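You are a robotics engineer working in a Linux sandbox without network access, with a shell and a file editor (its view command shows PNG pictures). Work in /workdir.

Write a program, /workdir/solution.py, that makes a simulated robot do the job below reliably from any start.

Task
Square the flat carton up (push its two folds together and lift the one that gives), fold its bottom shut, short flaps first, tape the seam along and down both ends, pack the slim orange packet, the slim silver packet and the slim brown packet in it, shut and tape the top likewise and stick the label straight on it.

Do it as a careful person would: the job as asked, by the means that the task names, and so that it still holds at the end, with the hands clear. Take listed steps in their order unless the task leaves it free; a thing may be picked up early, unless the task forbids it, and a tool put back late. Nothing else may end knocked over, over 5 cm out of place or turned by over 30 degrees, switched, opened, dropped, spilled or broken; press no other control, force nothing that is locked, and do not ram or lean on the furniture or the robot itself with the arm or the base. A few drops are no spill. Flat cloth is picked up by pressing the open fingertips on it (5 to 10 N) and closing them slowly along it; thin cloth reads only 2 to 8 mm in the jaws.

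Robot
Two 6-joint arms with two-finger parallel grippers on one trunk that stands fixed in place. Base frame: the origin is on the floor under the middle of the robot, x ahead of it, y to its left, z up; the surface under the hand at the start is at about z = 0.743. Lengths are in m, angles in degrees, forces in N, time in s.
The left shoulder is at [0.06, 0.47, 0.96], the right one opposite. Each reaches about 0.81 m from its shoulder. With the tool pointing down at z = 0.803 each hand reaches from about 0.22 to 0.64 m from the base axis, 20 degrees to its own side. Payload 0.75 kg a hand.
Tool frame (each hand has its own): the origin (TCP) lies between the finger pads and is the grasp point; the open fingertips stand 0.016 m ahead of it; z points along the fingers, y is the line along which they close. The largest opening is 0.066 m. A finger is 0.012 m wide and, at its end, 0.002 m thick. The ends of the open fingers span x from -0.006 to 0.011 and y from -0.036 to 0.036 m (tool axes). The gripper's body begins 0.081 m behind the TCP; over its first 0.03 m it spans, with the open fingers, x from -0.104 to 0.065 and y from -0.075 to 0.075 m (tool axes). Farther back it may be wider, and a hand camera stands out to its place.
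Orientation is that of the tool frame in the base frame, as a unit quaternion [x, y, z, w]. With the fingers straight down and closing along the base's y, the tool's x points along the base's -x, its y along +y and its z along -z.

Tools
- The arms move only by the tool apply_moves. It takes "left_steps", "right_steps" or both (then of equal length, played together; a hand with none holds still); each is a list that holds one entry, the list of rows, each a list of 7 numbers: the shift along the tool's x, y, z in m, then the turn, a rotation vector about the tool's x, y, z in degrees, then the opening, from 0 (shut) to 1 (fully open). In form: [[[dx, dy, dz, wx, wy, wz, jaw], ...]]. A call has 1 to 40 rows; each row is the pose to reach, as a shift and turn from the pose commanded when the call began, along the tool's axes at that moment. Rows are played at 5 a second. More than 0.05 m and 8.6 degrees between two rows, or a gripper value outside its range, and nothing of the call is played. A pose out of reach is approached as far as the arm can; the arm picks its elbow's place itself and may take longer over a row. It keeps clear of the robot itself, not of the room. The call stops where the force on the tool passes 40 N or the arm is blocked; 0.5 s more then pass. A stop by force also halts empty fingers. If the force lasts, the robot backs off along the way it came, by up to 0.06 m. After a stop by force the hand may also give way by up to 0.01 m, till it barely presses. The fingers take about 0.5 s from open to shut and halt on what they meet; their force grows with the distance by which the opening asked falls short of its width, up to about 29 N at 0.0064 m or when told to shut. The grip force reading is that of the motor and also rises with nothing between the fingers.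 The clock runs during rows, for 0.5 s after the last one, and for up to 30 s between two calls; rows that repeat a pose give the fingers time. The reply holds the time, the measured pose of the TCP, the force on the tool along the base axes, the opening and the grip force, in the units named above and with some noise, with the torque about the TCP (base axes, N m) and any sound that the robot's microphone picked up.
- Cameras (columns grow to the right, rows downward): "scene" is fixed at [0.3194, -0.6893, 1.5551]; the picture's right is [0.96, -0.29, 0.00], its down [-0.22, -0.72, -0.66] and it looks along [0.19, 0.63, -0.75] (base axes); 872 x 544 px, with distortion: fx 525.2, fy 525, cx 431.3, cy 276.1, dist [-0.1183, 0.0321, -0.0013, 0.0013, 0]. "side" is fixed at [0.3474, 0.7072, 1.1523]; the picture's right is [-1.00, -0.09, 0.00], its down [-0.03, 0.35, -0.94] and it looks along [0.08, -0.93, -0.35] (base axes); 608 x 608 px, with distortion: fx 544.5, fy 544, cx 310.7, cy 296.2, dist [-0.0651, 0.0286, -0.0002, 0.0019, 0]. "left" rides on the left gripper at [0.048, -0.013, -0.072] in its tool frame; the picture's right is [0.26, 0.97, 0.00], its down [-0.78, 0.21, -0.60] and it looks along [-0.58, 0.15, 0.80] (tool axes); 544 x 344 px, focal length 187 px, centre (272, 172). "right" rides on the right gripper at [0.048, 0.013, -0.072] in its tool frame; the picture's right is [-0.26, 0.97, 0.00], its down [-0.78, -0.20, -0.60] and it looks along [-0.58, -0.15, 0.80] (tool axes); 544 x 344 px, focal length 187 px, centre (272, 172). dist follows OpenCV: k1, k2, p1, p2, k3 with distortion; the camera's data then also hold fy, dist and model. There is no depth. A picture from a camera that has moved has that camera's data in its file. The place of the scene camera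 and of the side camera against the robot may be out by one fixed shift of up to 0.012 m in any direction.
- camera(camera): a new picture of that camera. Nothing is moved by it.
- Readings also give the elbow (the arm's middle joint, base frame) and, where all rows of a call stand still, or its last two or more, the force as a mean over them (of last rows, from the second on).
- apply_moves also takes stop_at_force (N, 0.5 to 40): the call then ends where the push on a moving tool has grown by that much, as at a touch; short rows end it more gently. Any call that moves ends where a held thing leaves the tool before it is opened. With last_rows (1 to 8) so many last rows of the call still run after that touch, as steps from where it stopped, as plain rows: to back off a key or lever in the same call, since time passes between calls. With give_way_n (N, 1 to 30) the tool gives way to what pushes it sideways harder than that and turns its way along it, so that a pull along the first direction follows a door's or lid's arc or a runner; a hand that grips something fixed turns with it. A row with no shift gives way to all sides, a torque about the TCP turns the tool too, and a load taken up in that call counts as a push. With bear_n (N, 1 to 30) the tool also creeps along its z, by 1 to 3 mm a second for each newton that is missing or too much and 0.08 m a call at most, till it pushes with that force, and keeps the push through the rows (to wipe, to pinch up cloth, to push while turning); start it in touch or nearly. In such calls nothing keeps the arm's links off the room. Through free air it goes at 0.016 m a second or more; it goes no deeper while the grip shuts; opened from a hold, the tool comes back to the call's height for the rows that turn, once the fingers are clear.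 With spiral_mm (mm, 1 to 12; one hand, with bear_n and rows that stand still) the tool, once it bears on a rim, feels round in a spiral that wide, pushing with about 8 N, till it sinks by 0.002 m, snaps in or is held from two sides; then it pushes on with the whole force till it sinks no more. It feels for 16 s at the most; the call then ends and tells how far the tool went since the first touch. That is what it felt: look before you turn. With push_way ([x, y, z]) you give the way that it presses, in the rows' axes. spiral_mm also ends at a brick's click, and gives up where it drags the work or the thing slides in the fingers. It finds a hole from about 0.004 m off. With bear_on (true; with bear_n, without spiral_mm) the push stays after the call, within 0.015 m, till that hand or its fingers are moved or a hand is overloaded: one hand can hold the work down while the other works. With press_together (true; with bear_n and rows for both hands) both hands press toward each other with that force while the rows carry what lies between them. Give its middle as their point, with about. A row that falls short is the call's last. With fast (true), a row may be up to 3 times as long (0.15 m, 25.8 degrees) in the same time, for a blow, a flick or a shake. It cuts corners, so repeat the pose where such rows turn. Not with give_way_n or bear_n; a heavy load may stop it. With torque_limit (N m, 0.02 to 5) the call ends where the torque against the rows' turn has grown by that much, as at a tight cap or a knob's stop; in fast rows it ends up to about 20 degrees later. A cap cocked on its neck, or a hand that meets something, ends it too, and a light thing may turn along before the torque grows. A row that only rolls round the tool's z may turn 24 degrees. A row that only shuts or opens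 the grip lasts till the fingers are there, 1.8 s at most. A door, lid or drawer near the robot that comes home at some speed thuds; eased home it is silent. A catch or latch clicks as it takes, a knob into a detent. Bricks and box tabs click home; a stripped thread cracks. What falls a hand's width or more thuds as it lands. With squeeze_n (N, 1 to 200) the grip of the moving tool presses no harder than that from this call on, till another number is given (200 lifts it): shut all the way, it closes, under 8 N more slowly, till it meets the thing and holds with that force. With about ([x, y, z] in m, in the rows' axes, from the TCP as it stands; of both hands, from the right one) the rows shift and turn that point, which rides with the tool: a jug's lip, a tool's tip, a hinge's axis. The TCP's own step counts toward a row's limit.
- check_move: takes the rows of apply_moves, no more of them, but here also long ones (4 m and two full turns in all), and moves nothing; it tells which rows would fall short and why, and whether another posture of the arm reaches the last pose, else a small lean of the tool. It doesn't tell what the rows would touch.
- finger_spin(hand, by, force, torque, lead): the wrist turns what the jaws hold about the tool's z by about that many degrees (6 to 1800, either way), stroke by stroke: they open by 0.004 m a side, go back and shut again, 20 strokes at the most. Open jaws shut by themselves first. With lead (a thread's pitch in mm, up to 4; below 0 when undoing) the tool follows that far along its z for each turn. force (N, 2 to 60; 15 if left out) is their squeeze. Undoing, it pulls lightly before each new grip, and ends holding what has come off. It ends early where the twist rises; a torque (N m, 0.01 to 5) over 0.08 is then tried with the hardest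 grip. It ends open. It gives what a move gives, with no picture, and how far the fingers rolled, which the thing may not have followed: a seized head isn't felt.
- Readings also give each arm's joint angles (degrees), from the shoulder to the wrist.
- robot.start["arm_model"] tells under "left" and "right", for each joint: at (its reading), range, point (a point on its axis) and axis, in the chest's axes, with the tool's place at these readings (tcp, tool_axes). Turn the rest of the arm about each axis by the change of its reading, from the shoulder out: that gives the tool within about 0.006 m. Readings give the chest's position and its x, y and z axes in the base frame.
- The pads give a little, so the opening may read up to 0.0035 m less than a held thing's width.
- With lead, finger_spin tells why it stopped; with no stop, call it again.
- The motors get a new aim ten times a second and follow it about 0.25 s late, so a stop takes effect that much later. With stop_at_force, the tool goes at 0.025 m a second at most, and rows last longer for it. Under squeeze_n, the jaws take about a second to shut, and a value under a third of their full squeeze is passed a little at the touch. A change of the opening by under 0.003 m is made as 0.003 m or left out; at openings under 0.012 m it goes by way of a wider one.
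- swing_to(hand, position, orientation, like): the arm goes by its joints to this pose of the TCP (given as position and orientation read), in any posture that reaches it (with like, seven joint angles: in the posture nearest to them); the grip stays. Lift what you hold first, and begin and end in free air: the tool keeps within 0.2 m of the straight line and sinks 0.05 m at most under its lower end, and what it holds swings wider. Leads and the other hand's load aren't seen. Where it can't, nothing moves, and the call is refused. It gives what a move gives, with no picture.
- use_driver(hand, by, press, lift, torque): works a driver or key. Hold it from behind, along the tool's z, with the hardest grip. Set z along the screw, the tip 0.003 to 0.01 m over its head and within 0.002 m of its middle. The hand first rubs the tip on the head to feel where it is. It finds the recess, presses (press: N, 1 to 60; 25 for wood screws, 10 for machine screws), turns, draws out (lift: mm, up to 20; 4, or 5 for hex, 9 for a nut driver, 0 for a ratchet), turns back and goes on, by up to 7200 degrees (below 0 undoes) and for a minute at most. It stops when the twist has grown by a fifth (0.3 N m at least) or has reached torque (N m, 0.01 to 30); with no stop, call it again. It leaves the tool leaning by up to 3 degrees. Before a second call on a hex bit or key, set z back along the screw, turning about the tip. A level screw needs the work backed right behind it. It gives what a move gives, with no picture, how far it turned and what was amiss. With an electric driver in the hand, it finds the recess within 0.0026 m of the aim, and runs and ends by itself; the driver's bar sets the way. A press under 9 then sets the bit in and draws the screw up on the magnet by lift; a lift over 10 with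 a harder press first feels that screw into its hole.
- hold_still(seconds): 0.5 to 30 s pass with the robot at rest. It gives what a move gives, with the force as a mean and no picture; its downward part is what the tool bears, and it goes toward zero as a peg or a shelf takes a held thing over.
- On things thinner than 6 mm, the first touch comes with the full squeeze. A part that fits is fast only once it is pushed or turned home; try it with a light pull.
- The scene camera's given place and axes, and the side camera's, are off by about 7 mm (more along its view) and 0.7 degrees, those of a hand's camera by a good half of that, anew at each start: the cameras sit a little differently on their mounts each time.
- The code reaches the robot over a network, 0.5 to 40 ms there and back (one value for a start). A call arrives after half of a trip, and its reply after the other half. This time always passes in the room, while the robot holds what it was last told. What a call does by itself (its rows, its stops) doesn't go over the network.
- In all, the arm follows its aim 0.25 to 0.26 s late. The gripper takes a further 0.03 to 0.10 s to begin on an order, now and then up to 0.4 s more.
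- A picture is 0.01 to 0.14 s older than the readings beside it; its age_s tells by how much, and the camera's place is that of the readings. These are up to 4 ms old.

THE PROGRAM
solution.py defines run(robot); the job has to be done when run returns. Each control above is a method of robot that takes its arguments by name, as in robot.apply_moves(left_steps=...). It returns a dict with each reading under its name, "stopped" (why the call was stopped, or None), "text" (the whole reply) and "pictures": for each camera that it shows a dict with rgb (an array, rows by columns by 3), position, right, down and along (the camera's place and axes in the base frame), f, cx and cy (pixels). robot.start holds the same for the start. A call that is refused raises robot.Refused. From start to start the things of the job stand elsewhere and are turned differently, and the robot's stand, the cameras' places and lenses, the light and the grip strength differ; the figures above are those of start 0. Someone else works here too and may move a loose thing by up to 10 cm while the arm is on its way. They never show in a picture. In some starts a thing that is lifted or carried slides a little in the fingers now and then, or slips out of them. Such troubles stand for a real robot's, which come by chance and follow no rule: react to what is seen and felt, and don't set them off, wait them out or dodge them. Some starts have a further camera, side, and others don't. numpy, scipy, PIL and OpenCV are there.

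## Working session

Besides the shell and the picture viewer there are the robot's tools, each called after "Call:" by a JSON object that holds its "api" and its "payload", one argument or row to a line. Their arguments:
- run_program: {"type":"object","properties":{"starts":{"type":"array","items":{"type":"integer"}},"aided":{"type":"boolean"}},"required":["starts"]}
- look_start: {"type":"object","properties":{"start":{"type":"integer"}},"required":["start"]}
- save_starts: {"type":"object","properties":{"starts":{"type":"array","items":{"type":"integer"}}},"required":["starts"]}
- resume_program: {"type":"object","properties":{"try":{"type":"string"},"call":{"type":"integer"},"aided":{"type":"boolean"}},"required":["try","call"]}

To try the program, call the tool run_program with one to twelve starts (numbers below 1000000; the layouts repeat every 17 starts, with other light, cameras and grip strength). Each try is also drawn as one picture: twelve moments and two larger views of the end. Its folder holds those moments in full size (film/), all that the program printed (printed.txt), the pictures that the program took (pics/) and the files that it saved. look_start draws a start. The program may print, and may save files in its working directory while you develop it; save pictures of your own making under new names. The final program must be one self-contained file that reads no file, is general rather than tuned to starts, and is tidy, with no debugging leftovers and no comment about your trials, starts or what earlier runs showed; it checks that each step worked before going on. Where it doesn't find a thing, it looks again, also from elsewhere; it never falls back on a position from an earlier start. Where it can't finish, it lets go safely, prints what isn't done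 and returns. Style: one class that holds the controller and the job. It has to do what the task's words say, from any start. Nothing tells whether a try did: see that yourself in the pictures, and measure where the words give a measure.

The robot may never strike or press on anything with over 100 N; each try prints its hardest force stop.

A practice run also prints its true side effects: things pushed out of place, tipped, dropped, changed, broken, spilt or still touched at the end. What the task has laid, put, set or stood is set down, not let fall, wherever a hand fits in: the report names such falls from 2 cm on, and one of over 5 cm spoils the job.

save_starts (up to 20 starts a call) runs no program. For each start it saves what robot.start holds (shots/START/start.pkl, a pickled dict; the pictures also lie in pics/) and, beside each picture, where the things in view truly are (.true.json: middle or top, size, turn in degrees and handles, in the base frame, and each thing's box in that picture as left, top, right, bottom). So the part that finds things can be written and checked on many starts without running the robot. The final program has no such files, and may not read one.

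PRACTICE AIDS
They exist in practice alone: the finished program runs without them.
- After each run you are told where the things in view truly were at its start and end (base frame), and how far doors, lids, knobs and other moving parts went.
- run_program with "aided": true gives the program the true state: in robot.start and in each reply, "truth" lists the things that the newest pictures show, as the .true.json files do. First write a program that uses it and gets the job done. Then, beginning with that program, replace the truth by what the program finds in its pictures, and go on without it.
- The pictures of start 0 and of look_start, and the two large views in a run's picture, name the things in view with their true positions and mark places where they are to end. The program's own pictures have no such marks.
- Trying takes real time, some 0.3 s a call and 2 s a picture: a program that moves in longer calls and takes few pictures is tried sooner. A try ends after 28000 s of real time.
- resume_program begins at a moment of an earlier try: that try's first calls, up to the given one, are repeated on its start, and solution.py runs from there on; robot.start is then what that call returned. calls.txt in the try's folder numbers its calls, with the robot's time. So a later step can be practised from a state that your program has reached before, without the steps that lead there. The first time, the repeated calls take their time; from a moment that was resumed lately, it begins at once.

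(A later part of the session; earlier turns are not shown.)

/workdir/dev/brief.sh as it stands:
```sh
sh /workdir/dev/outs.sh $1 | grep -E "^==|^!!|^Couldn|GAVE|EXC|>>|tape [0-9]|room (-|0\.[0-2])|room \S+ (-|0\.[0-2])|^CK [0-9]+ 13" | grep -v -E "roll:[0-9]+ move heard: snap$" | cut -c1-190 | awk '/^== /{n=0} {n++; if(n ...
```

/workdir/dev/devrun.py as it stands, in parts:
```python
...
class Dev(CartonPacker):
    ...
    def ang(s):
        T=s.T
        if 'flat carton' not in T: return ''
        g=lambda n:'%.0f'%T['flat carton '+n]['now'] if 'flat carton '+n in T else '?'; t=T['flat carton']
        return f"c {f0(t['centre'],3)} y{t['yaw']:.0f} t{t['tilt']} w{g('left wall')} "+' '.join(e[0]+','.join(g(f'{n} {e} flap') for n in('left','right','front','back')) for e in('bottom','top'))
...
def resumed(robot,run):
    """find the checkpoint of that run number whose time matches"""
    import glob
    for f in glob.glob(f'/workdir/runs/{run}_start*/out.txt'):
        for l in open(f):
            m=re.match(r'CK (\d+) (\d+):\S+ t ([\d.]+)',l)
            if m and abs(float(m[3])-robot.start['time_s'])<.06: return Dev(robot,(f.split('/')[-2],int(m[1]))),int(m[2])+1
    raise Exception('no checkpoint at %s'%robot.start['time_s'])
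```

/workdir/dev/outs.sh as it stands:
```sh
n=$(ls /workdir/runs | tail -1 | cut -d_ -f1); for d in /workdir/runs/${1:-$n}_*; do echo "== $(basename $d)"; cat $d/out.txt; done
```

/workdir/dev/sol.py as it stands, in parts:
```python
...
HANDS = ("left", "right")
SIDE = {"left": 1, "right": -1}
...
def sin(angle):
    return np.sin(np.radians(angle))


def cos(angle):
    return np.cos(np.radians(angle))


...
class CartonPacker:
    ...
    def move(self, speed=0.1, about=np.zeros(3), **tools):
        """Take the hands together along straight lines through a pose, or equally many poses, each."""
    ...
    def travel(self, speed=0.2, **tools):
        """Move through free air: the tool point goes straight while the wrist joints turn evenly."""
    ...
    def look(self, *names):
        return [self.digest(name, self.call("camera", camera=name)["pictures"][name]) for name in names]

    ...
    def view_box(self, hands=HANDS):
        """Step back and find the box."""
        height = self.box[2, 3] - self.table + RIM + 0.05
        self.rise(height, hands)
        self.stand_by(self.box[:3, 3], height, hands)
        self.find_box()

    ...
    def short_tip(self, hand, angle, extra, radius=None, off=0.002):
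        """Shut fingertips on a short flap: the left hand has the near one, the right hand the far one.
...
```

Call:
{"api": "run_program", "payload": {
  "starts": [0,14,5,8,9,11],
  "aided": true
}}

```text
start 0: the program ran to its end; ended at 493 s after 303 calls; force stops 0; side effects: none; picture: runs/056_start0/film.png
truly, at the start (base frame, m): flat carton middle [0.492, -0.134, 0.744], turned -95.0 degrees; slim orange packet middle [0.389, 0.081, 0.754], turned -105.0 degrees; flat carton inside top [0.447, -0.13, 0.831], turned -95.0 degrees; slim silver packet middle [0.479, 0.113, 0.754], turned -95.0 degrees; slim brown packet middle [0.564, 0.106, 0.754], turned -97.0 degrees; label middle [0.655, 0.112, 0.818], turned -95.0 degrees; flat carton left bottom flap middle [0.405, -0.091, 0.751], turned to 0.0 degrees (shut 90.0, open 0.0); flat carton front bottom flap middle [0.398, -0.125, 0.744], turned to 0.0 degrees (shut 90.0, open 0.0); flat carton back bottom flap middle [0.383, -0.295, 0.754], turned to 0.0 degrees (shut 90.0, open 0.0); flat carton left wall middle [0.495, -0.099, 0.751], turned to 2.0 degrees (shut 90.0, open 0.0); flat carton right bottom flap middle [0.383, -0.33, 0.747], turned to -0.0 degrees (shut 90.0, open 0.0); flat carton back wall middle [0.476, -0.303, 0.754], turned to 178.0 degrees (shut 90.0, open 0.0); flat carton left top flap middle [0.584, -0.107, 0.751], turned to 0.0 degrees (shut 90.0, open 0.0); flat carton right wall middle [0.473, -0.338, 0.747], turned to 2.0 degrees (shut 90.0, open 0.0); flat carton front top flap middle [0.585, -0.142, 0.744], turned to 0.0 degrees (shut 90.0, open 0.0); flat carton back top flap middle [0.57, -0.312, 0.754], turned to 0.0 degrees (shut 90.0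, open 0.0)
truly, at the end (base frame, m): flat carton middle [0.455, -0.009, 0.879], turned 155.0 degrees; slim orange packet middle [0.411, 0.125, 0.754], turned -101.0 degrees; flat carton inside top [0.419, -0.088, 0.924], turned 155.0 degrees; slim silver packet middle [0.479, 0.113, 0.754], turned -95.0 degrees; slim brown packet middle [0.564, 0.106, 0.754], turned -97.0 degrees; label middle [0.655, 0.112, 0.818], turned -95.0 degrees; flat carton back bottom flap middle [0.378, -0.165, 0.973], turned to -0.6 degrees (shut 90.0, open 0.0); flat carton back wall middle [0.378, -0.165, 0.879], turned to 91.7 degrees (shut 90.0, open 0.0); flat carton left bottom flap middle [0.507, -0.128, 0.963], turned to 31.8 degrees (shut 90.0, open 0.0); flat carton right bottom flap middle [0.31, -0.038, 0.969], turned to 6.0 degrees (shut 90.0, open 0.0); flat carton left wall middle [0.527, -0.138, 0.879], turned to 88.3 degrees (shut 90.0, open 0.0); flat carton front bottom flap middle [0.455, -0.01, 0.973], turned to 1.3 degrees (shut 90.0, open 0.0); flat carton right wall middle [0.306, -0.036, 0.879], turned to 88.3 degrees (shut 90.0, open 0.0); flat carton back top flap middle [0.378, -0.165, 0.785], turned to 0.1 degrees (shut 90.0, open 0.0); flat carton left top flap middle [0.527, -0.138, 0.789], turned to -0.0 degrees (shut 90.0, open 0.0); flat carton right top flap middle [0.306, -0.035, 0.789], turned to 0.0 degrees (shut 90.0, open 0.0)
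truly, parts that move: flat carton left bottom flap turns from 90 (shut) to 0 (open) degrees: 0 at the start, 0 to 45.3 on the way, 31.8 at the end; flat carton front bottom flap turns from 90 (shut) to 0 (open) degrees: 0 at the start, -0.4 to 2.3 on the way, 1.3 at the end; flat carton back bottom flap turns from 90 (shut) to 0 (open) degrees: 0 at the start, -1.4 to 2.3 on the way, -0.6 at the end; flat carton left wall turns from 90 (shut) to 0 (open) degrees: 2 at the start, 2 to 135 on the way, 88.3 at the end; flat carton right bottom flap turns from 90 (shut) to 0 (open) degrees: -0 at the start, -0 to 18.9 on the way, 6 at the end; flat carton back wall turns from 90 (shut) to 0 (open) degrees: 178 at the start, 45 to 178 on the way, 91.7 at the end; flat carton left top flap turns from 90 (shut) to 0 (open) degrees: 0 at the start, 0 to 0 on the way, -0 at the end; flat carton right wall turns from 90 (shut) to 0 (open) degrees: 2 at the start, 2 to 135 on the way, 88.3 at the end

start 14: the program ran to its end; ended at 204 s after 139 calls; force stops 0; side effects: none; picture: runs/056_start14/film.png
truly, at the start (base frame, m): flat carton middle [0.472, 0.228, 0.732], turned -53.0 degrees; slim orange packet middle [0.23, 0.318, 0.742], turned -48.0 degrees; flat carton inside top [0.437, 0.201, 0.819], turned -53.0 degrees; slim silver packet middle [0.311, 0.372, 0.742], turned 126.0 degrees; slim brown packet middle [0.369, 0.422, 0.742], turned -49.0 degrees; label middle [0.439, 0.469, 0.806], turned -48.0 degrees; flat carton front bottom flap middle [0.397, 0.171, 0.732], turned to 0.0 degrees (shut 90.0, open 0.0); flat carton left bottom flap middle [0.379, 0.202, 0.739], turned to 0.0 degrees (shut 90.0, open 0.0); flat carton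 back bottom flap middle [0.5, 0.036, 0.742], turned to 0.0 degrees (shut 90.0, open 0.0); flat carton right bottom flap middle [0.524, 0.01, 0.735], turned to -0.0 degrees (shut 90.0, open 0.0); label feeder middle [0.458, 0.486, 0.768], turned -48.0 degrees; flat carton left wall middle [0.451, 0.256, 0.739], turned to 2.0 degrees (shut 90.0, open 0.0); flat carton back wall middle [0.575, 0.092, 0.742], turned to 178.0 degrees (shut 90.0, open 0.0); flat carton right wall middle [0.596, 0.064, 0.735], turned to 2.0 degrees (shut 90.0, open 0.0); flat carton left top flap middle [0.523, 0.31, 0.739], turned to 0.0 degrees (shut 90.0, open 0.0); flat carton front top flap middle [0.547, 0.284, 0.732], turned to 0.0 degrees (shut 90.0, open 0.0)
truly, at the end (base frame, m): slim orange packet middle [0.23, 0.318, 0.742], turned -48.0 degrees; flat carton inside top [0.562, -0.203, 0.079], turned -173.0 degrees; slim silver packet middle [0.311, 0.372, 0.742], turned 126.0 degrees; slim brown packet middle [0.369, 0.422, 0.742], turned -49.0 degrees; label middle [0.439, 0.469, 0.806], turned -48.0 degrees; label feeder middle [0.458, 0.486, 0.768], turned -48.0 degrees
truly, parts that move: flat carton front bottom flap turns from 90 (shut) to 0 (open) degrees: 0 at the start, 0 to 0 on the way, 0 at the end; flat carton left bottom flap turns from 90 (shut) to 0 (open) degrees: 0 at the start, 0 to 0.3 on the way, 0.3 at the end; flat carton back bottom flap turns from 90 (shut) to 0 (open) degrees: 0 at the start, 0 to 0.4 on the way, 0.4 at the end; flat carton right bottom flap turns from 90 (shut) to 0 (open) degrees: -0 at the start, -0.1 to -0 on the way, -0.1 at the end; flat carton left wall turns from 90 (shut) to 0 (open) degrees: 2 at the start, 2 to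 2 on the way, 2 at the end; flat carton back wall turns from 90 (shut) to 0 (open) degrees: 178 at the start, 178 to 178 on the way, 178 at the end; flat carton right wall turns from 90 (shut) to 0 (open) degrees: 2 at the start, 2 to 2 on the way, 2 at the end; flat carton left top flap turns from 90 (shut) to 0 (open) degrees: 0 at the start, 0 to 0 on the way, 0 at the end

start 5: the program ran to its end; ended at 918 s after 600 calls; force stops 0; side effects: none; picture: runs/056_start5/film.png
truly, at the start (base frame, m): flat carton middle [0.457, -0.124, 0.745], turned -85.0 degrees; slim orange packet middle [0.35, 0.216, 0.755], turned -79.0 degrees; flat carton inside top [0.413, -0.128, 0.832], turned -85.0 degrees; slim silver packet middle [0.438, 0.185, 0.755], turned -96.0 degrees; slim brown packet middle [0.529, 0.214, 0.755], turned -84.0 degrees; label middle [0.615, 0.118, 0.818], turned -95.0 degrees; flat carton left bottom flap middle [0.365, -0.097, 0.752], turned to 0.0 degrees (shut 90.0, open 0.0); flat carton front bottom flap middle [0.364, -0.132, 0.745], turned to 0.0 degrees (shut 90.0, open 0.0); flat carton left wall middle [0.454, -0.089, 0.752], turned to 2.0 degrees (shut 90.0, open 0.0); flat carton back bottom flap middle [0.378, -0.301, 0.755], turned to 0.0 degrees (shut 90.0, open 0.0); flat carton left top flap middle [0.544, -0.082, 0.752], turned to 0.0 degrees (shut 90.0, open 0.0); flat carton back wall middle [0.471, -0.294, 0.755], turned to 178.0 degrees (shut 90.0, open 0.0); flat carton front top flap middle [0.551, -0.117, 0.745], turned to 0.0 degrees (shut 90.0, open 0.0); flat carton right bottom flap middle [0.384, -0.336, 0.748], turned to -0.0 degrees (shut 90.0, open 0.0); label feeder middle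 [0.64, 0.116, 0.781], turned -95.0 degrees; flat carton right wall middle [0.474, -0.329, 0.748], turned to 2.0 degrees (shut 90.0, open 0.0)
truly, at the end (base frame, m): flat carton middle [0.466, -0.008, 0.796], turned -25.0 degrees; slim orange packet middle [0.466, -0.04, 0.762], turned -25.0 degrees; flat carton inside top [0.43, -0.087, 0.751], turned -25.0 degrees; slim silver packet middle [0.4, -0.137, 0.762], turned -25.0 degrees; slim brown packet middle [0.437, -0.09, 0.762], turned -25.0 degrees; label middle [0.419, -0.121, 0.848], turned -115.0 degrees; flat carton back wall middle [0.397, -0.167, 0.796], turned to 91.6 degrees (shut 90.0, open 0.0); flat carton back top flap middle [0.415, -0.128, 0.846], turned to 90.2 degrees (shut 90.0, open 0.0); flat carton left top flap middle [0.361, -0.053, 0.842], turned to 89.9 degrees (shut 90.0, open 0.0); flat carton front top flap middle [0.448, -0.047, 0.846], turned to 90.0 degrees (shut 90.0, open 0.0); flat carton left wall middle [0.321, -0.036, 0.796], turned to 88.4 degrees (shut 90.0, open 0.0); flat carton right top flap middle [0.503, -0.122, 0.842], turned to 89.9 degrees (shut 90.0, open 0.0); flat carton back bottom flap middle [0.415, -0.128, 0.745], turned to 90.0 degrees (shut 90.0, open 0.0); flat carton right wall middle [0.542, -0.139, 0.796], turned to 88.4 degrees (shut 90.0, open 0.0); flat carton left bottom flap middle [0.361, -0.053, 0.749], turned to 89.7 degrees (shut 90.0, open 0.0); flat carton front bottom flap middle [0.448, -0.047, 0.745], turned to 90.0 degrees (shut 90.0, open 0.0)
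truly, parts that move: flat carton left bottom flap turns from 90 (shut) to 0 (open) degrees: 0 at the start, 0 to 151.4 on the way, 89.7 at the end; flat carton front bottom flap turns from 90 (shut) to 0 (open) degrees: 0 at the start, -1.5 to 90.1 on the way, 90 at the end; flat carton left wall turns from 90 (shut) to 0 (open) degrees: 2 at the start, 2 to 135 on the way, 88.4 at the end; flat carton back bottom flap turns from 90 (shut) to 0 (open) degrees: 0 at the start, -1.5 to 90.3 on the way, 90 at the end; flat carton left top flap turns from 90 (shut) to 0 (open) degrees: 0 at the start, -0.1 to 142.7 on the way, 89.9 at the end; flat carton back wall turns from 90 (shut) to 0 (open) degrees: 178 at the start, 45 to 178 on the way, 91.6 at the end; flat carton front top flap turns from 90 (shut) to 0 (open) degrees: 0 at the start, -0.6 to 90.1 on the way, 90 at the end; flat carton right bottom flap turns from 90 (shut) to 0 (open) degrees: -0 at the start, -0 to 148.5 on the way, 89.8 at the end

start 8: the program ran to its end; ended at 968 s after 656 calls; force stops 0; side effects: none; picture: runs/056_start8/film.png
truly, at the start (base frame, m): flat carton middle [0.487, -0.068, 0.741], turned -92.0 degrees; slim orange packet middle [0.384, 0.264, 0.75], turned 113.0 degrees; flat carton inside top [0.443, -0.067, 0.827], turned -92.0 degrees; slim silver packet middle [0.478, 0.184, 0.75], turned -93.0 degrees; slim brown packet middle [0.554, 0.149, 0.75], turned -89.0 degrees; label middle [0.691, 0.172, 0.814], turned -122.0 degrees; flat carton left bottom flap middle [0.399, -0.031, 0.748], turned to 0.0 degrees (shut 90.0, open 0.0); flat carton front bottom flap middle [0.394, -0.066, 0.741], turned to 0.0 degrees (shut 90.0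, open 0.0); flat carton left wall middle [0.489, -0.033, 0.748], turned to 2.0 degrees (shut 90.0, open 0.0); flat carton back bottom flap middle [0.388, -0.235, 0.751], turned to 0.0 degrees (shut 90.0, open 0.0); flat carton right bottom flap middle [0.391, -0.271, 0.744], turned to -0.0 degrees (shut 90.0, open 0.0); flat carton back wall middle [0.482, -0.238, 0.751], turned to 178.0 degrees (shut 90.0, open 0.0); flat carton left top flap middle [0.578, -0.036, 0.748], turned to 0.0 degrees (shut 90.0, open 0.0); flat carton right wall middle [0.481, -0.274, 0.744], turned to 2.0 degrees (shut 90.0, open 0.0); flat carton front top flap middle [0.581, -0.071, 0.741], turned to 0.0 degrees (shut 90.0, open 0.0); label feeder middle [0.713, 0.158, 0.776], turned -122.0 degrees
truly, at the end (base frame, m): flat carton middle [0.466, -0.011, 0.791], turned -27.0 degrees; slim orange packet middle [0.457, -0.039, 0.758], turned 153.0 degrees; flat carton inside top [0.427, -0.088, 0.747], turned -27.0 degrees; slim silver packet middle [0.389, -0.134, 0.758], turned -28.0 degrees; slim brown packet middle [0.455, -0.104, 0.757], turned -27.0 degrees; label middle [0.405, -0.128, 0.844], turned -118.0 degrees; flat carton back wall middle [0.385, -0.165, 0.791], turned to 89.5 degrees (shut 90.0, open 0.0); flat carton back top flap middle [0.405, -0.127, 0.842], turned to 90.2 degrees (shut 90.0, open 0.0); flat carton left top flap middle [0.356, -0.052, 0.838], turned to 90.0 degrees (shut 90.0, open 0.0); flat carton front top flap middle [0.447, -0.05, 0.842], turned to 90.2 degrees (shut 90.0, open 0.0); flat carton left wall middle [0.318, -0.032, 0.791], turned to 90.5 degrees (shut 90.0, open 0.0); flat carton right top flap middle [0.496, -0.124, 0.838],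 turned to 90.0 degrees (shut 90.0, open 0.0); flat carton left bottom flap middle [0.356, -0.052, 0.744], turned to 89.7 degrees (shut 90.0, open 0.0); flat carton right wall middle [0.534, -0.144, 0.791], turned to 90.5 degrees (shut 90.0, open 0.0); red tape gun middle [0.546, -0.472, 0.768], turned -21.0 degrees; flat carton back bottom flap middle [0.405, -0.127, 0.741], turned to 90.0 degrees (shut 90.0, open 0.0)
truly, parts that move: flat carton left bottom flap turns from 90 (shut) to 0 (open) degrees: 0 at the start, 0 to 149.1 on the way, 89.7 at the end; flat carton front bottom flap turns from 90 (shut) to 0 (open) degrees: 0 at the start, -1 to 90.3 on the way, 90 at the end; flat carton left wall turns from 90 (shut) to 0 (open) degrees: 2 at the start, 2 to 135 on the way, 90.5 at the end; flat carton back bottom flap turns from 90 (shut) to 0 (open) degrees: 0 at the start, 0 to 90.3 on the way, 90 at the end; flat carton right bottom flap turns from 90 (shut) to 0 (open) degrees: -0 at the start, -0 to 143.3 on the way, 89.8 at the end; flat carton back wall turns from 90 (shut) to 0 (open) degrees: 178 at the start, 45 to 178 on the way, 89.5 at the end; flat carton left top flap turns from 90 (shut) to 0 (open) degrees: 0 at the start, 0 to 142.8 on the way, 90 at the end; flat carton right wall turns from 90 (shut) to 0 (open) degrees: 2 at the start, 2 to 135 on the way, 90.5 at the end

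start 9: the program ran to its end; ended at 1059 s after 693 calls; force stops 0; side effects: none; picture: runs/056_start9/film.png
truly, at the start (base frame, m): flat carton middle [0.421, -0.06, 0.743], turned -77.0 degrees; slim orange packet middle [0.27, 0.178, 0.753], turned -89.0 degrees; flat carton inside top [0.377, -0.07, 0.83], turned -77.0 degrees; slim silver packet middle [0.358, 0.155, 0.753], turned -100.0 degrees; slim brown packet middle [0.444, 0.211, 0.753], turned -85.0 degrees; label middle [0.55, 0.215, 0.817], turned -83.0 degrees; flat carton left bottom flap middle [0.325, -0.046, 0.75], turned to 0.0 degrees (shut 90.0, open 0.0); flat carton front bottom flap middle [0.329, -0.081, 0.743], turned to 0.0 degrees (shut 90.0, open 0.0); label feeder middle [0.576, 0.218, 0.779], turned -83.0 degrees; flat carton left wall middle [0.413, -0.026, 0.75], turned to 2.0 degrees (shut 90.0, open 0.0); flat carton back bottom flap middle [0.367, -0.247, 0.753], turned to 0.0 degrees (shut 90.0, open 0.0); flat carton right bottom flap middle [0.379, -0.28, 0.746], turned to -0.0 degrees (shut 90.0, open 0.0); flat carton back wall middle [0.458, -0.226, 0.753], turned to 178.0 degrees (shut 90.0, open 0.0); flat carton left top flap middle [0.501, -0.006, 0.75], turned to 0.0 degrees (shut 90.0, open 0.0); flat carton front top flap middle [0.512, -0.039, 0.743], turned to 0.0 degrees (shut 90.0, open 0.0); flat carton right wall middle [0.466, -0.26, 0.746], turned to 2.0 degrees (shut 90.0, open 0.0)
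truly, at the end (base frame, m): flat carton middle [0.467, -0.001, 0.794], turned -26.0 degrees; slim orange packet middle [0.461, -0.03, 0.76], turned 155.0 degrees; flat carton inside top [0.43, -0.079, 0.749], turned -26.0 degrees; slim silver packet middle [0.414, -0.136, 0.76], turned -26.0 degrees; slim brown packet middle [0.439, -0.083, 0.76], turned -26.0 degrees; label middle [0.418, -0.115, 0.847], turned -116.0 degrees; flat carton back wall middle [0.396, -0.159, 0.794], turned to 91.6 degrees (shut 90.0, open 0.0); flat carton back top flap middle [0.415, -0.12, 0.844], turned to 90.2 degrees (shut 90.0, open 0.0); flat carton left top flap middle [0.361, -0.045, 0.84], turned to 90.6 degrees (shut 90.0, open 0.0); flat carton front top flap middle [0.449, -0.04, 0.844], turned to 90.2 degrees (shut 90.0, open 0.0); flat carton left wall middle [0.322, -0.027, 0.794], turned to 88.4 degrees (shut 90.0, open 0.0); red tape gun middle [0.492, -0.479, 0.77], turned 9.0 degrees; flat carton right top flap middle [0.502, -0.115, 0.841], turned to 90.0 degrees (shut 90.0, open 0.0); label feeder middle [0.576, 0.218, 0.779], turned -83.0 degrees; flat carton back bottom flap middle [0.415, -0.12, 0.743], turned to 90.0 degrees (shut 90.0, open 0.0); flat carton left bottom flap middle [0.361, -0.045, 0.747], turned to 89.7 degrees (shut 90.0, open 0.0)
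truly, parts that move: flat carton left bottom flap turns from 90 (shut) to 0 (open) degrees: 0 at the start, 0 to 147.3 on the way, 89.7 at the end; flat carton front bottom flap turns from 90 (shut) to 0 (open) degrees: 0 at the start, -0.8 to 90.3 on the way, 90 at the end; flat carton left wall turns from 90 (shut) to 0 (open) degrees: 2 at the start, 2 to 135 on the way, 88.4 at the end; flat carton back bottom flap turns from 90 (shut) to 0 (open) degrees: 0 at the start, -1.6 to 90.3 on the way, 90 at the end; flat carton right bottom flap turns from 90 (shut) to 0 (open) degrees: -0 at the start, -0.1 to 142.7 on the way, 89.8 at the end; flat carton back wall turns from 90 (shut) to 0 (open) degrees: 178 at the start, 45 to 178 on the way, 91.6 at the end; flat carton left top flap turns from 90 (shut) to 0 (open) degrees: 0 at the start, 0 to 149.4 on the way, 90.6 at the end; flat carton front top flap turns from 90 (shut) to 0 (open) degrees: 0 at the start, 0 to 90.3 on the way, 90.2 at the end

start 11: the program ran to its end; ended at 978 s after 643 calls; force stops 1, the hardest at 42 N; side effects: none; picture: runs/056_start11/film.png
truly, at the start (base frame, m): flat carton middle [0.347, -0.11, 0.732], turned -88.0 degrees; slim orange packet middle [0.291, 0.182, 0.742], turned 66.0 degrees; flat carton inside top [0.303, -0.111, 0.819], turned -88.0 degrees; slim silver packet middle [0.393, 0.121, 0.742], turned -99.0 degrees; slim brown packet middle [0.48, 0.125, 0.742], turned -94.0 degrees; label middle [0.593, 0.176, 0.805], turned -106.0 degrees; flat carton left wall middle [0.346, -0.075, 0.739], turned to 2.0 degrees (shut 90.0, open 0.0); flat carton left bottom flap middle [0.256, -0.078, 0.739], turned to 0.0 degrees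 (shut 90.0, open 0.0); flat carton front bottom flap middle [0.254, -0.113, 0.732], turned to 0.0 degrees (shut 90.0, open 0.0); flat carton left top flap middle [0.436, -0.071, 0.739], turned to 0.0 degrees (shut 90.0, open 0.0); flat carton front top flap middle [0.441, -0.106, 0.732], turned to 0.0 degrees (shut 90.0, open 0.0); flat carton back wall middle [0.354, -0.279, 0.742], turned to 178.0 degrees (shut 90.0, open 0.0); flat carton back bottom flap middle [0.26, -0.283, 0.742], turned to 0.0 degrees (shut 90.0, open 0.0); flat carton back top flap middle [0.448, -0.276, 0.742], turned to 0.0 degrees (shut 90.0, open 0.0); flat carton right wall middle [0.355, -0.315, 0.735], turned to 2.0 degrees (shut 90.0, open 0.0); flat carton right bottom flap middle [0.265, -0.318, 0.735], turned to -0.0 degrees (shut 90.0, open 0.0)
truly, at the end (base frame, m): flat carton middle [0.441, -0.01, 0.783], turned -27.0 degrees; slim orange packet middle [0.434, -0.039, 0.749], turned 154.0 degrees; flat carton inside top [0.402, -0.088, 0.738], turned -27.0 degrees; slim silver packet middle [0.385, -0.144, 0.749], turned -27.0 degrees; slim brown packet middle [0.407, -0.09, 0.749], turned -26.0 degrees; label middle [0.388, -0.124, 0.835], turned -116.0 degrees; flat carton back top flap middle [0.384, -0.128, 0.833], turned to 90.2 degrees (shut 90.0, open 0.0); flat carton back wall middle [0.365, -0.166, 0.783], turned to 90.5 degrees (shut 90.0, open 0.0); flat carton left top flap middle [0.333, -0.053, 0.829], turned to 90.2 degrees (shut 90.0, open 0.0); flat carton front top flap middle [0.422, -0.049, 0.833], turned to 90.2 degrees (shut 90.0, open 0.0); red tape gun middle [0.453, -0.496, 0.759], turned 13.0 degrees; flat carton right top flap middle [0.473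, -0.124, 0.829], turned to 90.0 degrees (shut 90.0, open 0.0); flat carton left wall middle [0.294, -0.034, 0.783], turned to 89.5 degrees (shut 90.0, open 0.0); flat carton right wall middle [0.512, -0.143, 0.783], turned to 89.5 degrees (shut 90.0, open 0.0); flat carton back bottom flap middle [0.384, -0.128, 0.732], turned to 90.0 degrees (shut 90.0, open 0.0); flat carton left bottom flap middle [0.333, -0.053, 0.736], turned to 89.7 degrees (shut 90.0, open 0.0)
truly, parts that move: flat carton left wall turns from 90 (shut) to 0 (open) degrees: 2 at the start, 2 to 135 on the way, 89.5 at the end; flat carton left bottom flap turns from 90 (shut) to 0 (open) degrees: 0 at the start, 0 to 152.9 on the way, 89.7 at the end; flat carton front bottom flap turns from 90 (shut) to 0 (open) degrees: 0 at the start, -1.1 to 90.4 on the way, 90 at the end; flat carton left top flap turns from 90 (shut) to 0 (open) degrees: 0 at the start, 0 to 148.7 on the way, 90.2 at the end; flat carton front top flap turns from 90 (shut) to 0 (open) degrees: 0 at the start, -0.5 to 90.3 on the way, 90.2 at the end; flat carton back wall turns from 90 (shut) to 0 (open) degrees: 178 at the start, 45 to 178 on the way, 90.5 at the end; flat carton back bottom flap turns from 90 (shut) to 0 (open) degrees: 0 at the start, -1.5 to 90.5 on the way, 90 at the end; flat carton back top flap turns from 90 (shut) to 0 (open) degrees: 0 at the start, -1.2 to 90.3 on the way, 90.2 at the end
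```

```bash
cd /workdir/dev; sh brief.sh 056 18
```

```text
== 056_start0
!! 178 ['seal:1305', 'fold_long_flaps:1025'] c 0.502,-0.011,0.879 y151 t90 w89 b29,6,2,2 t0,-0,3,-1
Couldn't shut and tape the bottom: the long flaps catch on the short ones
!! 242 ['seal:1305', 'fold_long_flaps:1025'] c 0.499,-0.010,0.879 y150 t90 w89 b32,6,2,2 t0,0,2,-1
Couldn't shut and tape the bottom: the long flaps catch on the short ones
!! 270 ['seal:1303', 'fold_short_flaps:992', 'find_box:860'] c 0.455,-0.009,0.879 y155 t90 w88 b32,6,1,-1 t-0,0,1,0
Couldn't shut and tape the bottom: the box isn't in sight
!! 284 ['seal:1303', 'fold_short_flaps:992', 'find_box:860'] c 0.455,-0.009,0.879 y155 t90 w88 b32,6,1,-1 t-0,0,1,0
Couldn't shut and tape the bottom: the box isn't in sight
!! 298 ['seal:1303', 'fold_short_flaps:992', 'find_box:860'] c 0.455,-0.009,0.879 y155 t90 w88 b32,6,1,-1 t-0,0,1,0
Couldn't shut and tape the bottom: the box isn't in sight
GAVE UP 5
== 056_start11
  tape 253 #################################################
  tape 261 ############################################.....
   >> 272 turn_over:920 move stopped in row 17 (right hand): the force on the tool passed its limit at 42 N (the readings are from after the stop); the commanded pose is now the measured one
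!! 272 ['right_box:1318', 'turn_over:920', 'move:478'] c 0.472,-0.094,0.867 y172 t90 w90 b92,92,90,90 t0,-0,1,1
Couldn't turn the box over: stopped in row 17 (right hand): the force on the tool passed its limit at 42 N (the readings are from after the stop); the commanded pose is now the measured one
  tape 285 .....#######################################.....
  tape 307 ...........................#..........#..........
  > pack brown 0 [(0, 0, 20), (0, 0, 20)] l@1176 obst room -0.4 1.0
   >> 558 roll:1089 move heard: snap, rip
  tape 583 #################################################
CK 643 13:label_box t 977.7 c 0.441,-0.010,0.783 y-27 t90 w90 b90,90,90,90 t90,90,90,90
== 056_start14
  > open_up [5, 45] r@796 q2 room 0.8 0.1
  > square_up [5, 10] r@829 far room 0.6 -99.0
   >> 88 draw_near:776 move heard: thud, thud, thud, thud
!! 94 ['open_carton:1284', 'check_lying:752', 'find_lying:740'] c 0.472,0.228,0.732 y-53 t0 w2 b0,-0,0,0 t0,-0,0,0
Couldn't open the carton: the carton isn't in sight
!! 104 ['open_carton:1280', 'check_lying:752', 'find_lying:740'] c 0.472,0.228,0.732 y-53 t0 w2 b0,-0,0,0 t0,-0,0,0
Couldn't open the carton: the carton isn't in sight
!! 114 ['open_carton:1280', 'check_lying:752', 'find_lying:740'] c 0.472,0.228,0.732 y-53 t0 w2 b0,-0,0,0 t0,-0,0,0
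Couldn't open the carton: the carton isn't in sight
!! 124 ['open_carton:1280', 'check_lying:752', 'find_lying:740'] c 0.472,0.228,0.732 y-53 t0 w2 b0,-0,0,0 t0,-0,0,0
Couldn't open the carton: the carton isn't in sight
!! 134 ['open_carton:1280', 'check_lying:752', 'find_lying:740'] c 0.472,0.228,0.732 y-53 t0 w2 b0,-0,0,0 t0,-0,0,0
Couldn't open the carton: the carton isn't in sight
GAVE UP 2
== 056_start5
  tape 254 #################################################
  tape 262 ############################################.....
  tape 284 .................................##..............
   >> 514 roll:1089 move heard: snap, rip
  tape 540 #################################################
CK 600 13:label_box t 917.6 c 0.466,-0.008,0.796 y-25 t90 w88 b90,90,90,90 t90,90,90,90
== 056_start8
  tape 250 #################################################
  tape 258 ############################################.....
  tape 280 ........#........................................
!! 322 ['pack_packet:1329', 'pack:1185', 'move:476', 'solve:404'] c 0.460,-0.027,0.791 y-23 t90 w90 b90,90,90,90 t0,-0,0,0
Couldn't pack the orange packet: the left hand can't get there
   >> 570 roll:1089 move heard: snap, rip
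  tape 595 #################################################
CK 656 13:label_box t 967.5 c 0.466,-0.011,0.791 y-27 t90 w90 b90,90,90,90 t90,90,90,90
== 056_start9
!! 95 ['open_carton:1286'] c 0.420,-0.079,0.743 y-74 t0 w2 b0,0,-0,0 t0,0,-0,0
Couldn't open the carton: the carton stays flat
   >> 219 take_gun:1078 travel stopped in row 8 (right hand): the held thing left the tool; the commanded pose is now the measured one
!! 219 ['seal:1309', 'take_gun:1078', 'travel:496'] c 0.477,-0.007,0.878 y153 t90 w88 b90,90,87,88 t0,0,1,2
Couldn't shut and tape the bottom: stopped in row 8 (right hand): the held thing left the tool; the commanded pose is now the measured one
  > tape_seam [12, 12] r@1089 q3 room 1.0 0.1
  tape 323 #################################################
  tape 331 ############################################.....
  tape 353 ...............................#.................
  > pack brown 0 [(0.03, 170, 28), (0, 0, 20)] l@1176 obst room 0.0 1.0
   >> 606 roll:1089 move heard: snap, rip
  tape 633 #################################################
CK 693 13:label_box t 1058.5 c 0.467,-0.001,0.794 y-26 t90 w88 b90,90,90,90 t91,90,90,90
```

```bash
cd /workdir/dev; head -42 ../runs/056_start0/out.txt | cut -c1-170; ./L 056_0 140 166 200
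```

```text
  adjust 0.95 err 8,2,-0 0.0 -1.7,-0.2,0.3,3.8,-1.5,1.8 -1.3,0.3,-0.6,3.9,-1.7,-1.0
CK 69 0:get_bearings t 112.7 c 0.492,-0.134,0.744 y-95 t0 w2 b0,-0,0,0 t0,-0,0,0
  label 79 err -2,1 0.3 score 0.99
CK 79 1:find_feeder t 124.6 c 0.492,-0.134,0.744 y-95 t0 w2 b0,-0,0,0 t0,-0,0,0
  > open_up [10, 10] room 1.0 1.0
  > square_up [10, 10] room 1.0 1.0
  > open_up [10, 10] room 1.0 1.0
  lying 83 err 9,2,-0 0.1 skew 2 score 0.55
  lying 99 err 8,4,-0 0.1 skew 29 score 0.55
CK 99 2:open_carton t 157.1 c 0.491,-0.138,0.744 y-96 t0 w26 b0,-0,0,0 t0,-0,0,0
  > square_up [10, 10] room 1.0 1.0
  lying 103 err 10,9,-0 0.8 skew 26 score 0.51
  lying 118 err 9,2,-0 0.7 skew 86 score 0.63
CK 118 3:square_carton t 199.1 c 0.485,-0.178,0.744 y-93 t0 w87 b0,-0,1,0 t0,-0,0,0
  > stand_up [(15, 0, 0), (15, 180, 0)] room 1.0 1.0
  lying 122 err 9,1,-0 0.5 skew 86 score 0.72
  stands True 0.72,0.04
CK 133 4:stand_carton t 230.6 c 0.453,-0.005,0.879 y155 t90 w88 b0,-0,1,-0 t0,-0,1,0
  box 138 moved 1 err -1,-1 -0.7 score 0.72 at 0.424,-0.083 -26
  > fold_short_flaps [0, 5] room 1.0 1.0
  box 142 moved 1 err -1,-1 0.1 score 0.41 at 0.424,-0.083 -25
  box 157 moved 54 err 1,-2 -0.1 score 0.38 at 0.474,-0.105 -24
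  > place_box [(15, 0, 0), (15, 0, 0)] room 1.0 1.0
  box 161 moved 2 err -1,-2 0.6 score 0.47 at 0.472,-0.104 -23
  box 171 moved 8 err -9,8 -3.0 score 0.38 at 0.433,-0.083 -29
  > fold_long_flaps [0, 0] room 1.0 1.0
  box 175 moved 5 err -7,3 -0.2 score 0.32 at 0.435,-0.088 -26
!! 178 ['seal:1305', 'fold_long_flaps:1025'] c 0.502,-0.011,0.879 y151 t90 w89 b29,6,2,2 t0,-0,3,-1
Couldn't shut and tape the bottom: the long flaps catch on the short ones
  box 188 moved 66 err -7,3 -1.1 score 0.35 at 0.385,-0.045 -14
  > place_box [(15, 0, 0), (15, 0, 0)] room 1.0 1.0
  box 192 moved 1 err -7,2 -1.2 score 0.45 at 0.385,-0.046 -14
  box 202 moved 2 err -4,4 -3.0 score 0.37 at 0.426,-0.082 -28
  > fold_short_flaps [0, 0] room 1.0 1.0
  box 206 moved 3 err -3,1 -1.5 score 0.21 at 0.427,-0.085 -27
  box 221 moved 53 err -2,0 -0.1 score 0.38 at 0.475,-0.109 -25
  > place_box [(15, 0, 0), (15, 0, 0)] room 1.0 1.0
  box 225 moved 1 err -3,1 0.7 score 0.47 at 0.474,-0.108 -24
  box 235 moved 5 err -8,7 -2.5 score 0.38 at 0.429,-0.082 -28
  > fold_long_flaps [0, 0] room 1.0 1.0
  box 239 moved 4 err -7,3 -0.5 score 0.32 at 0.430,-0.086 -26
!! 242 ['seal:1305', 'fold_long_flaps:1025'] c 0.499,-0.010,0.879 y150 t90 w89 b32,6,2,2 t0,0,2,-1
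143 fold_short_flaps:993 move | l e -2,-2,1 F -0,-0,1 w0 | r e 1,-0,-1 F 5,5,2 w0 | c 0.453,-0.005,0.879 y155 t90 w88 b0,-0,1,-0 t0,-0,1,0
144 bend:986 move | l e -8,-2,-3 F -6,6,2 w0 | r e 1,-1,-4 F 6,2,1 w0 | c 0.455,-0.012,0.879 y157 t90 w89 b36,19,1,-0 t0,-0,1,0
145 bend:986 move | l e 4,4,-8 F -2,4,-0 w0 | r e -6,4,-5 F 2,3,-1 w0 | c 0.494,-0.025,0.879 y156 t90 w92 b32,6,1,-0 t0,-0,1,1
146 bend:986 move | l e -4,2,-9 F -3,5,-1 w0 | r e -4,-0,-9 F 1,-0,1 w0 | c 0.496,-0.026,0.879 y156 t90 w92 b32,6,1,-0 t0,-0,1,1
147 bend:986 move | l e 0,-4,12 F 0,2,11 w0 | r e 2,-6,-7 F 0,0,1 w0 | c 0.495,-0.026,0.879 y156 t90 w91 b32,8,1,-0 t0,-0,0,1
148 bend:986 move | l e 10,-6,32 F 2,4,21 w0 | r e 5,-4,3 F -6,-3,4 w0 | c 0.497,-0.024,0.879 y156 t90 w91 b27,9,1,-0 t0,-0,2,1
149 fold_short_flaps:998 wait | c 0.497,-0.024,0.879 y156 t90 w91 b27,9,1,-0 t0,-0,2,1
150 bend:986 move | l e 0,-1,4 F 2,-5,3 w0 | r e -0,-3,-5 F 1,0,-1 w0 | c 0.497,-0.024,0.879 y156 t90 w91 b29,9,1,-0 t0,-0,2,0
151 bend:986 move | l e 2,1,-2 F 2,-5,0 w0 | r e -2,-0,1 F 0,0,-2 w0 | c 0.500,-0.025,0.879 y156 t90 w91 b29,6,1,-0 t0,-0,2,0
152 fold_short_flaps:1001 move | l e 0,-0,-0 F -0,1,-1 w0 | r e -2,2,-0 F -4,-3,-3 w0 | c 0.500,-0.025,0.879 y156 t90 w91 b29,6,1,-0 t0,-0,2,0
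153 rise:533 travel | l e 0,0,3 F 0,1,-2 w0 | r e -2,2,0 F -4,-3,-2 w0 | c 0.500,-0.025,0.879 y156 t90 w91 b29,6,1,-0 t0,-0,2,0
154 stand_by:542 travel | l e -3,-1,1 F 2,-1,1 w66 | r e -2,2,-0 F 3,2,0 w66 | c 0.500,-0.025,0.879 y156 t90 w91 b29,6,1,-0 t0,-0,2,0
158 lead_by_flap:936 travel | r e -2,1,-1 F -3,-2,-1 w46 | c 0.500,-0.025,0.879 y156 t90 w91 b29,6,1,-0 t0,-0,2,0
162 lead_by_flap:938 move | r e -1,-1,2 F 1,-0,0 w46 | c 0.500,-0.025,0.879 y156 t90 w91 b29,6,1,-0 t0,-0,2,0
163 lead_by_flap:939 grip | r e -2,-1,-0 F 1,-0,1 w3 | c 0.500,-0.028,0.880 y155 t90 w91 b29,6,1,-0 t0,-0,2,0
164 lead_by_flap:940 move | r e 1,-2,1 F 1,2,1 w3 | c 0.471,-0.015,0.879 y154 t90 w85 b29,6,-0,-0 t0,-0,2,1
165 lead_by_flap:942 grip | r e 1,-1,1 F 2,3,0 w44 | c 0.471,-0.015,0.879 y154 t90 w85 b29,6,-0,-0 t0,-0,2,1
166 lead_by_flap:943 move | r e -0,-0,-2 F -0,-2,-1 w44 | c 0.471,-0.015,0.879 y154 t90 w85 b29,6,-0,-0 t0,-0,2,1
```

View /workdir/shots/14/pics/000_scene.png

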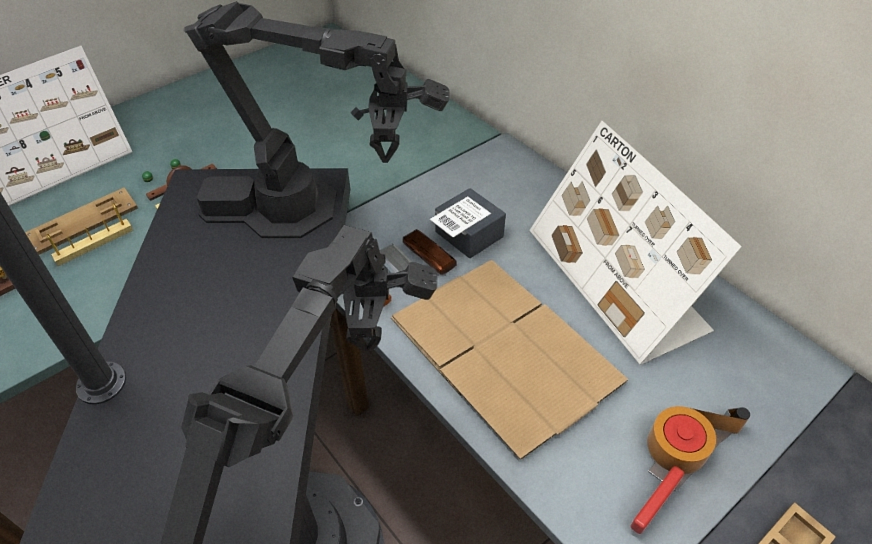

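```bash
cd /workdir/dev; ./L 056_0 207 210 200; for r in 056_5 056_8 056_9 056_11; do echo $r; grep -m3 "bend:" ../runs/$(echo $r | sed s/_/_start/)/log.txt | cut -c1-170; done; cat > exp.py <<'E'
from devrun import *
def run(robot):
    d,k=resumed(robot,'056'); s=d
    s.view_box(); extra=5
    s.jaw = {hand: 0.0 for hand in HANDS}
    s.travel(**{hand: s.short_tip(hand, 0, extra, 0.125, 0.02) for hand in HANDS})
    s.move(**{hand: s.short_tip(hand, 0, extra, off=0.016) for hand in HANDS})
    for end in range(0,61,10):
        s.push = {hand: 4 * s.box[:3, :3] @ (SIDE[hand] * cos(end), 0, -sin(end)) for hand in HANDS}
        s.move(speed=0.08, **{hand: s.short_tip(hand, end, extra) for hand in HANDS})
        s.look('side','scene'); print(s.n,end,s.ang())
E
```

```text
207 fold_short_flaps:993 move | l e 1,1,3 F 0,-1,2 w0 | r e 1,-2,-0 F 6,4,0 w0 | c 0.458,-0.009,0.879 y155 t90 w87 b29,6,1,-0 t0,0,1,0
208 bend:986 move | l e 0,1,-3 F -4,6,-0 w0 | r e -3,4,-5 F 6,2,0 w0 | c 0.476,-0.020,0.879 y155 t90 w87 b45,12,0,-0 t0,0,1,0
209 bend:986 move | l e 1,4,-7 F -2,3,-0 w0 | r e -7,4,-7 F 4,3,0 w0 | c 0.498,-0.031,0.879 y155 t90 w89 b32,6,0,-0 t0,0,0,0
210 bend:986 move | l e -4,1,-8 F -2,5,0 w0 | r e -3,1,-9 F 0,0,0 w0 | c 0.500,-0.033,0.879 y156 t90 w89 b32,6,0,-0 t0,0,0,0
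056_5
146 bend:986 move | l e -6,-2,-0 F -6,5,1 w0 | r e 1,-0,-3 F 8,4,3 w0 | c 0.462,-0.006,0.880 y156 t90 w86 b30,27,0,0 t0,-0,0,-0
147 bend:986 move | l e -5,-3,2 F -4,3,4 w0 | r e 3,-2,3 F 6,4,5 w0 | c 0.461,-0.007,0.880 y156 t90 w87 b55,56,-1,-1 t0,-0,0,-0
148 bend:986 move | l e 0,-1,1 F -1,2,4 w0 | r e 0,-0,-2 F 2,1,5 w0 | c 0.462,-0.004,0.880 y156 t90 w88 b92,89,-2,-2 t0,-0,2,-0
056_8
146 bend:986 move | l e -7,-2,0 F -5,6,1 w0 | r e 0,-2,-2 F 6,1,1 w0 | c 0.464,-0.003,0.875 y156 t90 w88 b32,27,1,0 t0,-0,1,0
147 bend:986 move | l e -5,-5,4 F -4,2,4 w0 | r e -0,1,2 F 5,3,4 w0 | c 0.464,-0.003,0.875 y156 t90 w88 b60,57,1,0 t0,-0,1,0
148 bend:986 move | l e -1,-3,2 F -0,0,3 w0 | r e -1,0,-3 F 0,1,5 w0 | c 0.464,-0.001,0.875 y156 t90 w88 b95,91,1,0 t0,-0,2,0
056_9
171 bend:986 move | l e -6,-3,-2 F -6,5,2 w0 | r e 2,1,-2 F 7,3,2 w0 | c 0.468,-0.004,0.878 y156 t90 w86 b31,28,0,0 t0,0,1,2
172 bend:986 move | l e -6,-5,1 F -4,3,4 w0 | r e 2,-1,3 F 5,3,5 w0 | c 0.468,-0.005,0.878 y156 t90 w87 b56,58,-0,-0 t0,0,0,2
173 bend:986 move | l e -2,-2,-0 F -2,1,2 w0 | r e 1,-1,-2 F 2,1,5 w0 | c 0.468,-0.003,0.878 y156 t90 w88 b92,92,-1,-1 t0,0,2,2
056_11
146 bend:986 move | l e -5,-2,0 F -5,4,3 w0 | r e 0,-1,-2 F 7,1,1 w0 | c 0.445,-0.006,0.867 y155 t90 w87 b30,30,1,0 t0,-0,1,0
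147 bend:986 move | l e -4,-3,3 F -3,3,4 w0 | r e 2,1,3 F 6,3,5 w0 | c 0.445,-0.005,0.867 y155 t90 w87 b57,59,-1,-1 t0,-0,1,0
148 bend:986 move | l e -1,-2,-1 F -1,1,4 w0 | r e -1,2,-3 F 1,1,5 w0 | c 0.445,-0.004,0.867 y154 t90 w88 b94,93,-1,-2 t0,-0,2,0
```

Call:
{"api": "resume_program", "payload": {
  "try": "056_start0",
  "call": 133,
  "aided": true
}}

```text
start 0: the program ran to its end; ended at 231 s after 0 calls; force stops 0; side effects: none; picture: runs/057_start0/film.png
truly, at the start (base frame, m): flat carton middle [0.492, -0.134, 0.744], turned -95.0 degrees; slim orange packet middle [0.389, 0.081, 0.754], turned -105.0 degrees; flat carton inside top [0.447, -0.13, 0.831], turned -95.0 degrees; slim silver packet middle [0.479, 0.113, 0.754], turned -95.0 degrees; slim brown packet middle [0.564, 0.106, 0.754], turned -97.0 degrees; label middle [0.655, 0.112, 0.818], turned -95.0 degrees; flat carton left bottom flap middle [0.405, -0.091, 0.751], turned to 0.0 degrees (shut 90.0, open 0.0); flat carton front bottom flap middle [0.398, -0.125, 0.744], turned to 0.0 degrees (shut 90.0, open 0.0); flat carton back bottom flap middle [0.383, -0.295, 0.754], turned to 0.0 degrees (shut 90.0, open 0.0); flat carton left wall middle [0.495, -0.099, 0.751], turned to 2.0 degrees (shut 90.0, open 0.0); flat carton right bottom flap middle [0.383, -0.33, 0.747], turned to -0.0 degrees (shut 90.0, open 0.0); flat carton back wall middle [0.476, -0.303, 0.754], turned to 178.0 degrees (shut 90.0, open 0.0); flat carton left top flap middle [0.584, -0.107, 0.751], turned to 0.0 degrees (shut 90.0, open 0.0); flat carton right wall middle [0.473, -0.338, 0.747], turned to 2.0 degrees (shut 90.0, open 0.0); flat carton front top flap middle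 [0.585, -0.142, 0.744], turned to 0.0 degrees (shut 90.0, open 0.0); flat carton back top flap middle [0.57, -0.312, 0.754], turned to 0.0 degrees (shut 90.0, open 0.0)
truly, at the end (base frame, m): flat carton middle [0.453, -0.005, 0.879], turned 155.0 degrees; slim orange packet middle [0.397, 0.098, 0.754], turned -110.0 degrees; flat carton inside top [0.417, -0.084, 0.924], turned 155.0 degrees; slim silver packet middle [0.479, 0.113, 0.754], turned -95.0 degrees; slim brown packet middle [0.564, 0.106, 0.754], turned -97.0 degrees; label middle [0.655, 0.112, 0.818], turned -95.0 degrees; flat carton back bottom flap middle [0.377, -0.161, 0.973], turned to -0.0 degrees (shut 90.0, open 0.0); flat carton front bottom flap middle [0.453, -0.006, 0.973], turned to 1.2 degrees (shut 90.0, open 0.0); flat carton right bottom flap middle [0.304, -0.032, 0.969], turned to -0.0 degrees (shut 90.0, open 0.0); flat carton back wall middle [0.377, -0.161, 0.879], turned to 91.7 degrees (shut 90.0, open 0.0); flat carton right wall middle [0.304, -0.032, 0.879], turned to 88.3 degrees (shut 90.0, open 0.0); flat carton left bottom flap middle [0.526, -0.134, 0.969], turned to 0.0 degrees (shut 90.0, open 0.0); flat carton left wall middle [0.526, -0.134, 0.879], turned to 88.3 degrees (shut 90.0, open 0.0); flat carton back top flap middle [0.377, -0.161, 0.785], turned to 0.1 degrees (shut 90.0, open 0.0); flat carton front top flap middle [0.453, -0.006, 0.785], turned to 1.2 degrees (shut 90.0, open 0.0); flat carton right top flap middle [0.304, -0.032, 0.789], turned to -0.0 degrees (shut 90.0, open 0.0)
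truly, parts that move: flat carton left bottom flap turns from 90 (shut) to 0 (open) degrees: 0 at the start, 0 to 0 on the way, 0 at the end; flat carton front bottom flap turns from 90 (shut) to 0 (open) degrees: 0 at the start, 0 to 1.3 on the way, 1.2 at the end; flat carton back bottom flap turns from 90 (shut) to 0 (open) degrees: 0 at the start, -1.4 to 0 on the way, -0 at the end; flat carton left wall turns from 90 (shut) to 0 (open) degrees: 2 at the start, 2 to 135 on the way, 88.3 at the end; flat carton right bottom flap turns from 90 (shut) to 0 (open) degrees: -0 at the start, -0 to -0 on the way, -0 at the end; flat carton back wall turns from 90 (shut) to 0 (open) degrees: 178 at the start, 45 to 178 on the way, 91.7 at the end; flat carton left top flap turns from 90 (shut) to 0 (open) degrees: 0 at the start, 0 to 0 on the way, 0 at the end; flat carton right wall turns from 90 (shut) to 0 (open) degrees: 2 at the start, 2 to 135 on the way, 88.3 at the end
('no checkpoint at %s'%robot.start['time_s'])
Exception: no checkpoint at 230.7
```

```bash
cd /workdir/dev; sed -i 's/<.06: return/<.16: return/' devrun.py
```

```text
(no output)
```

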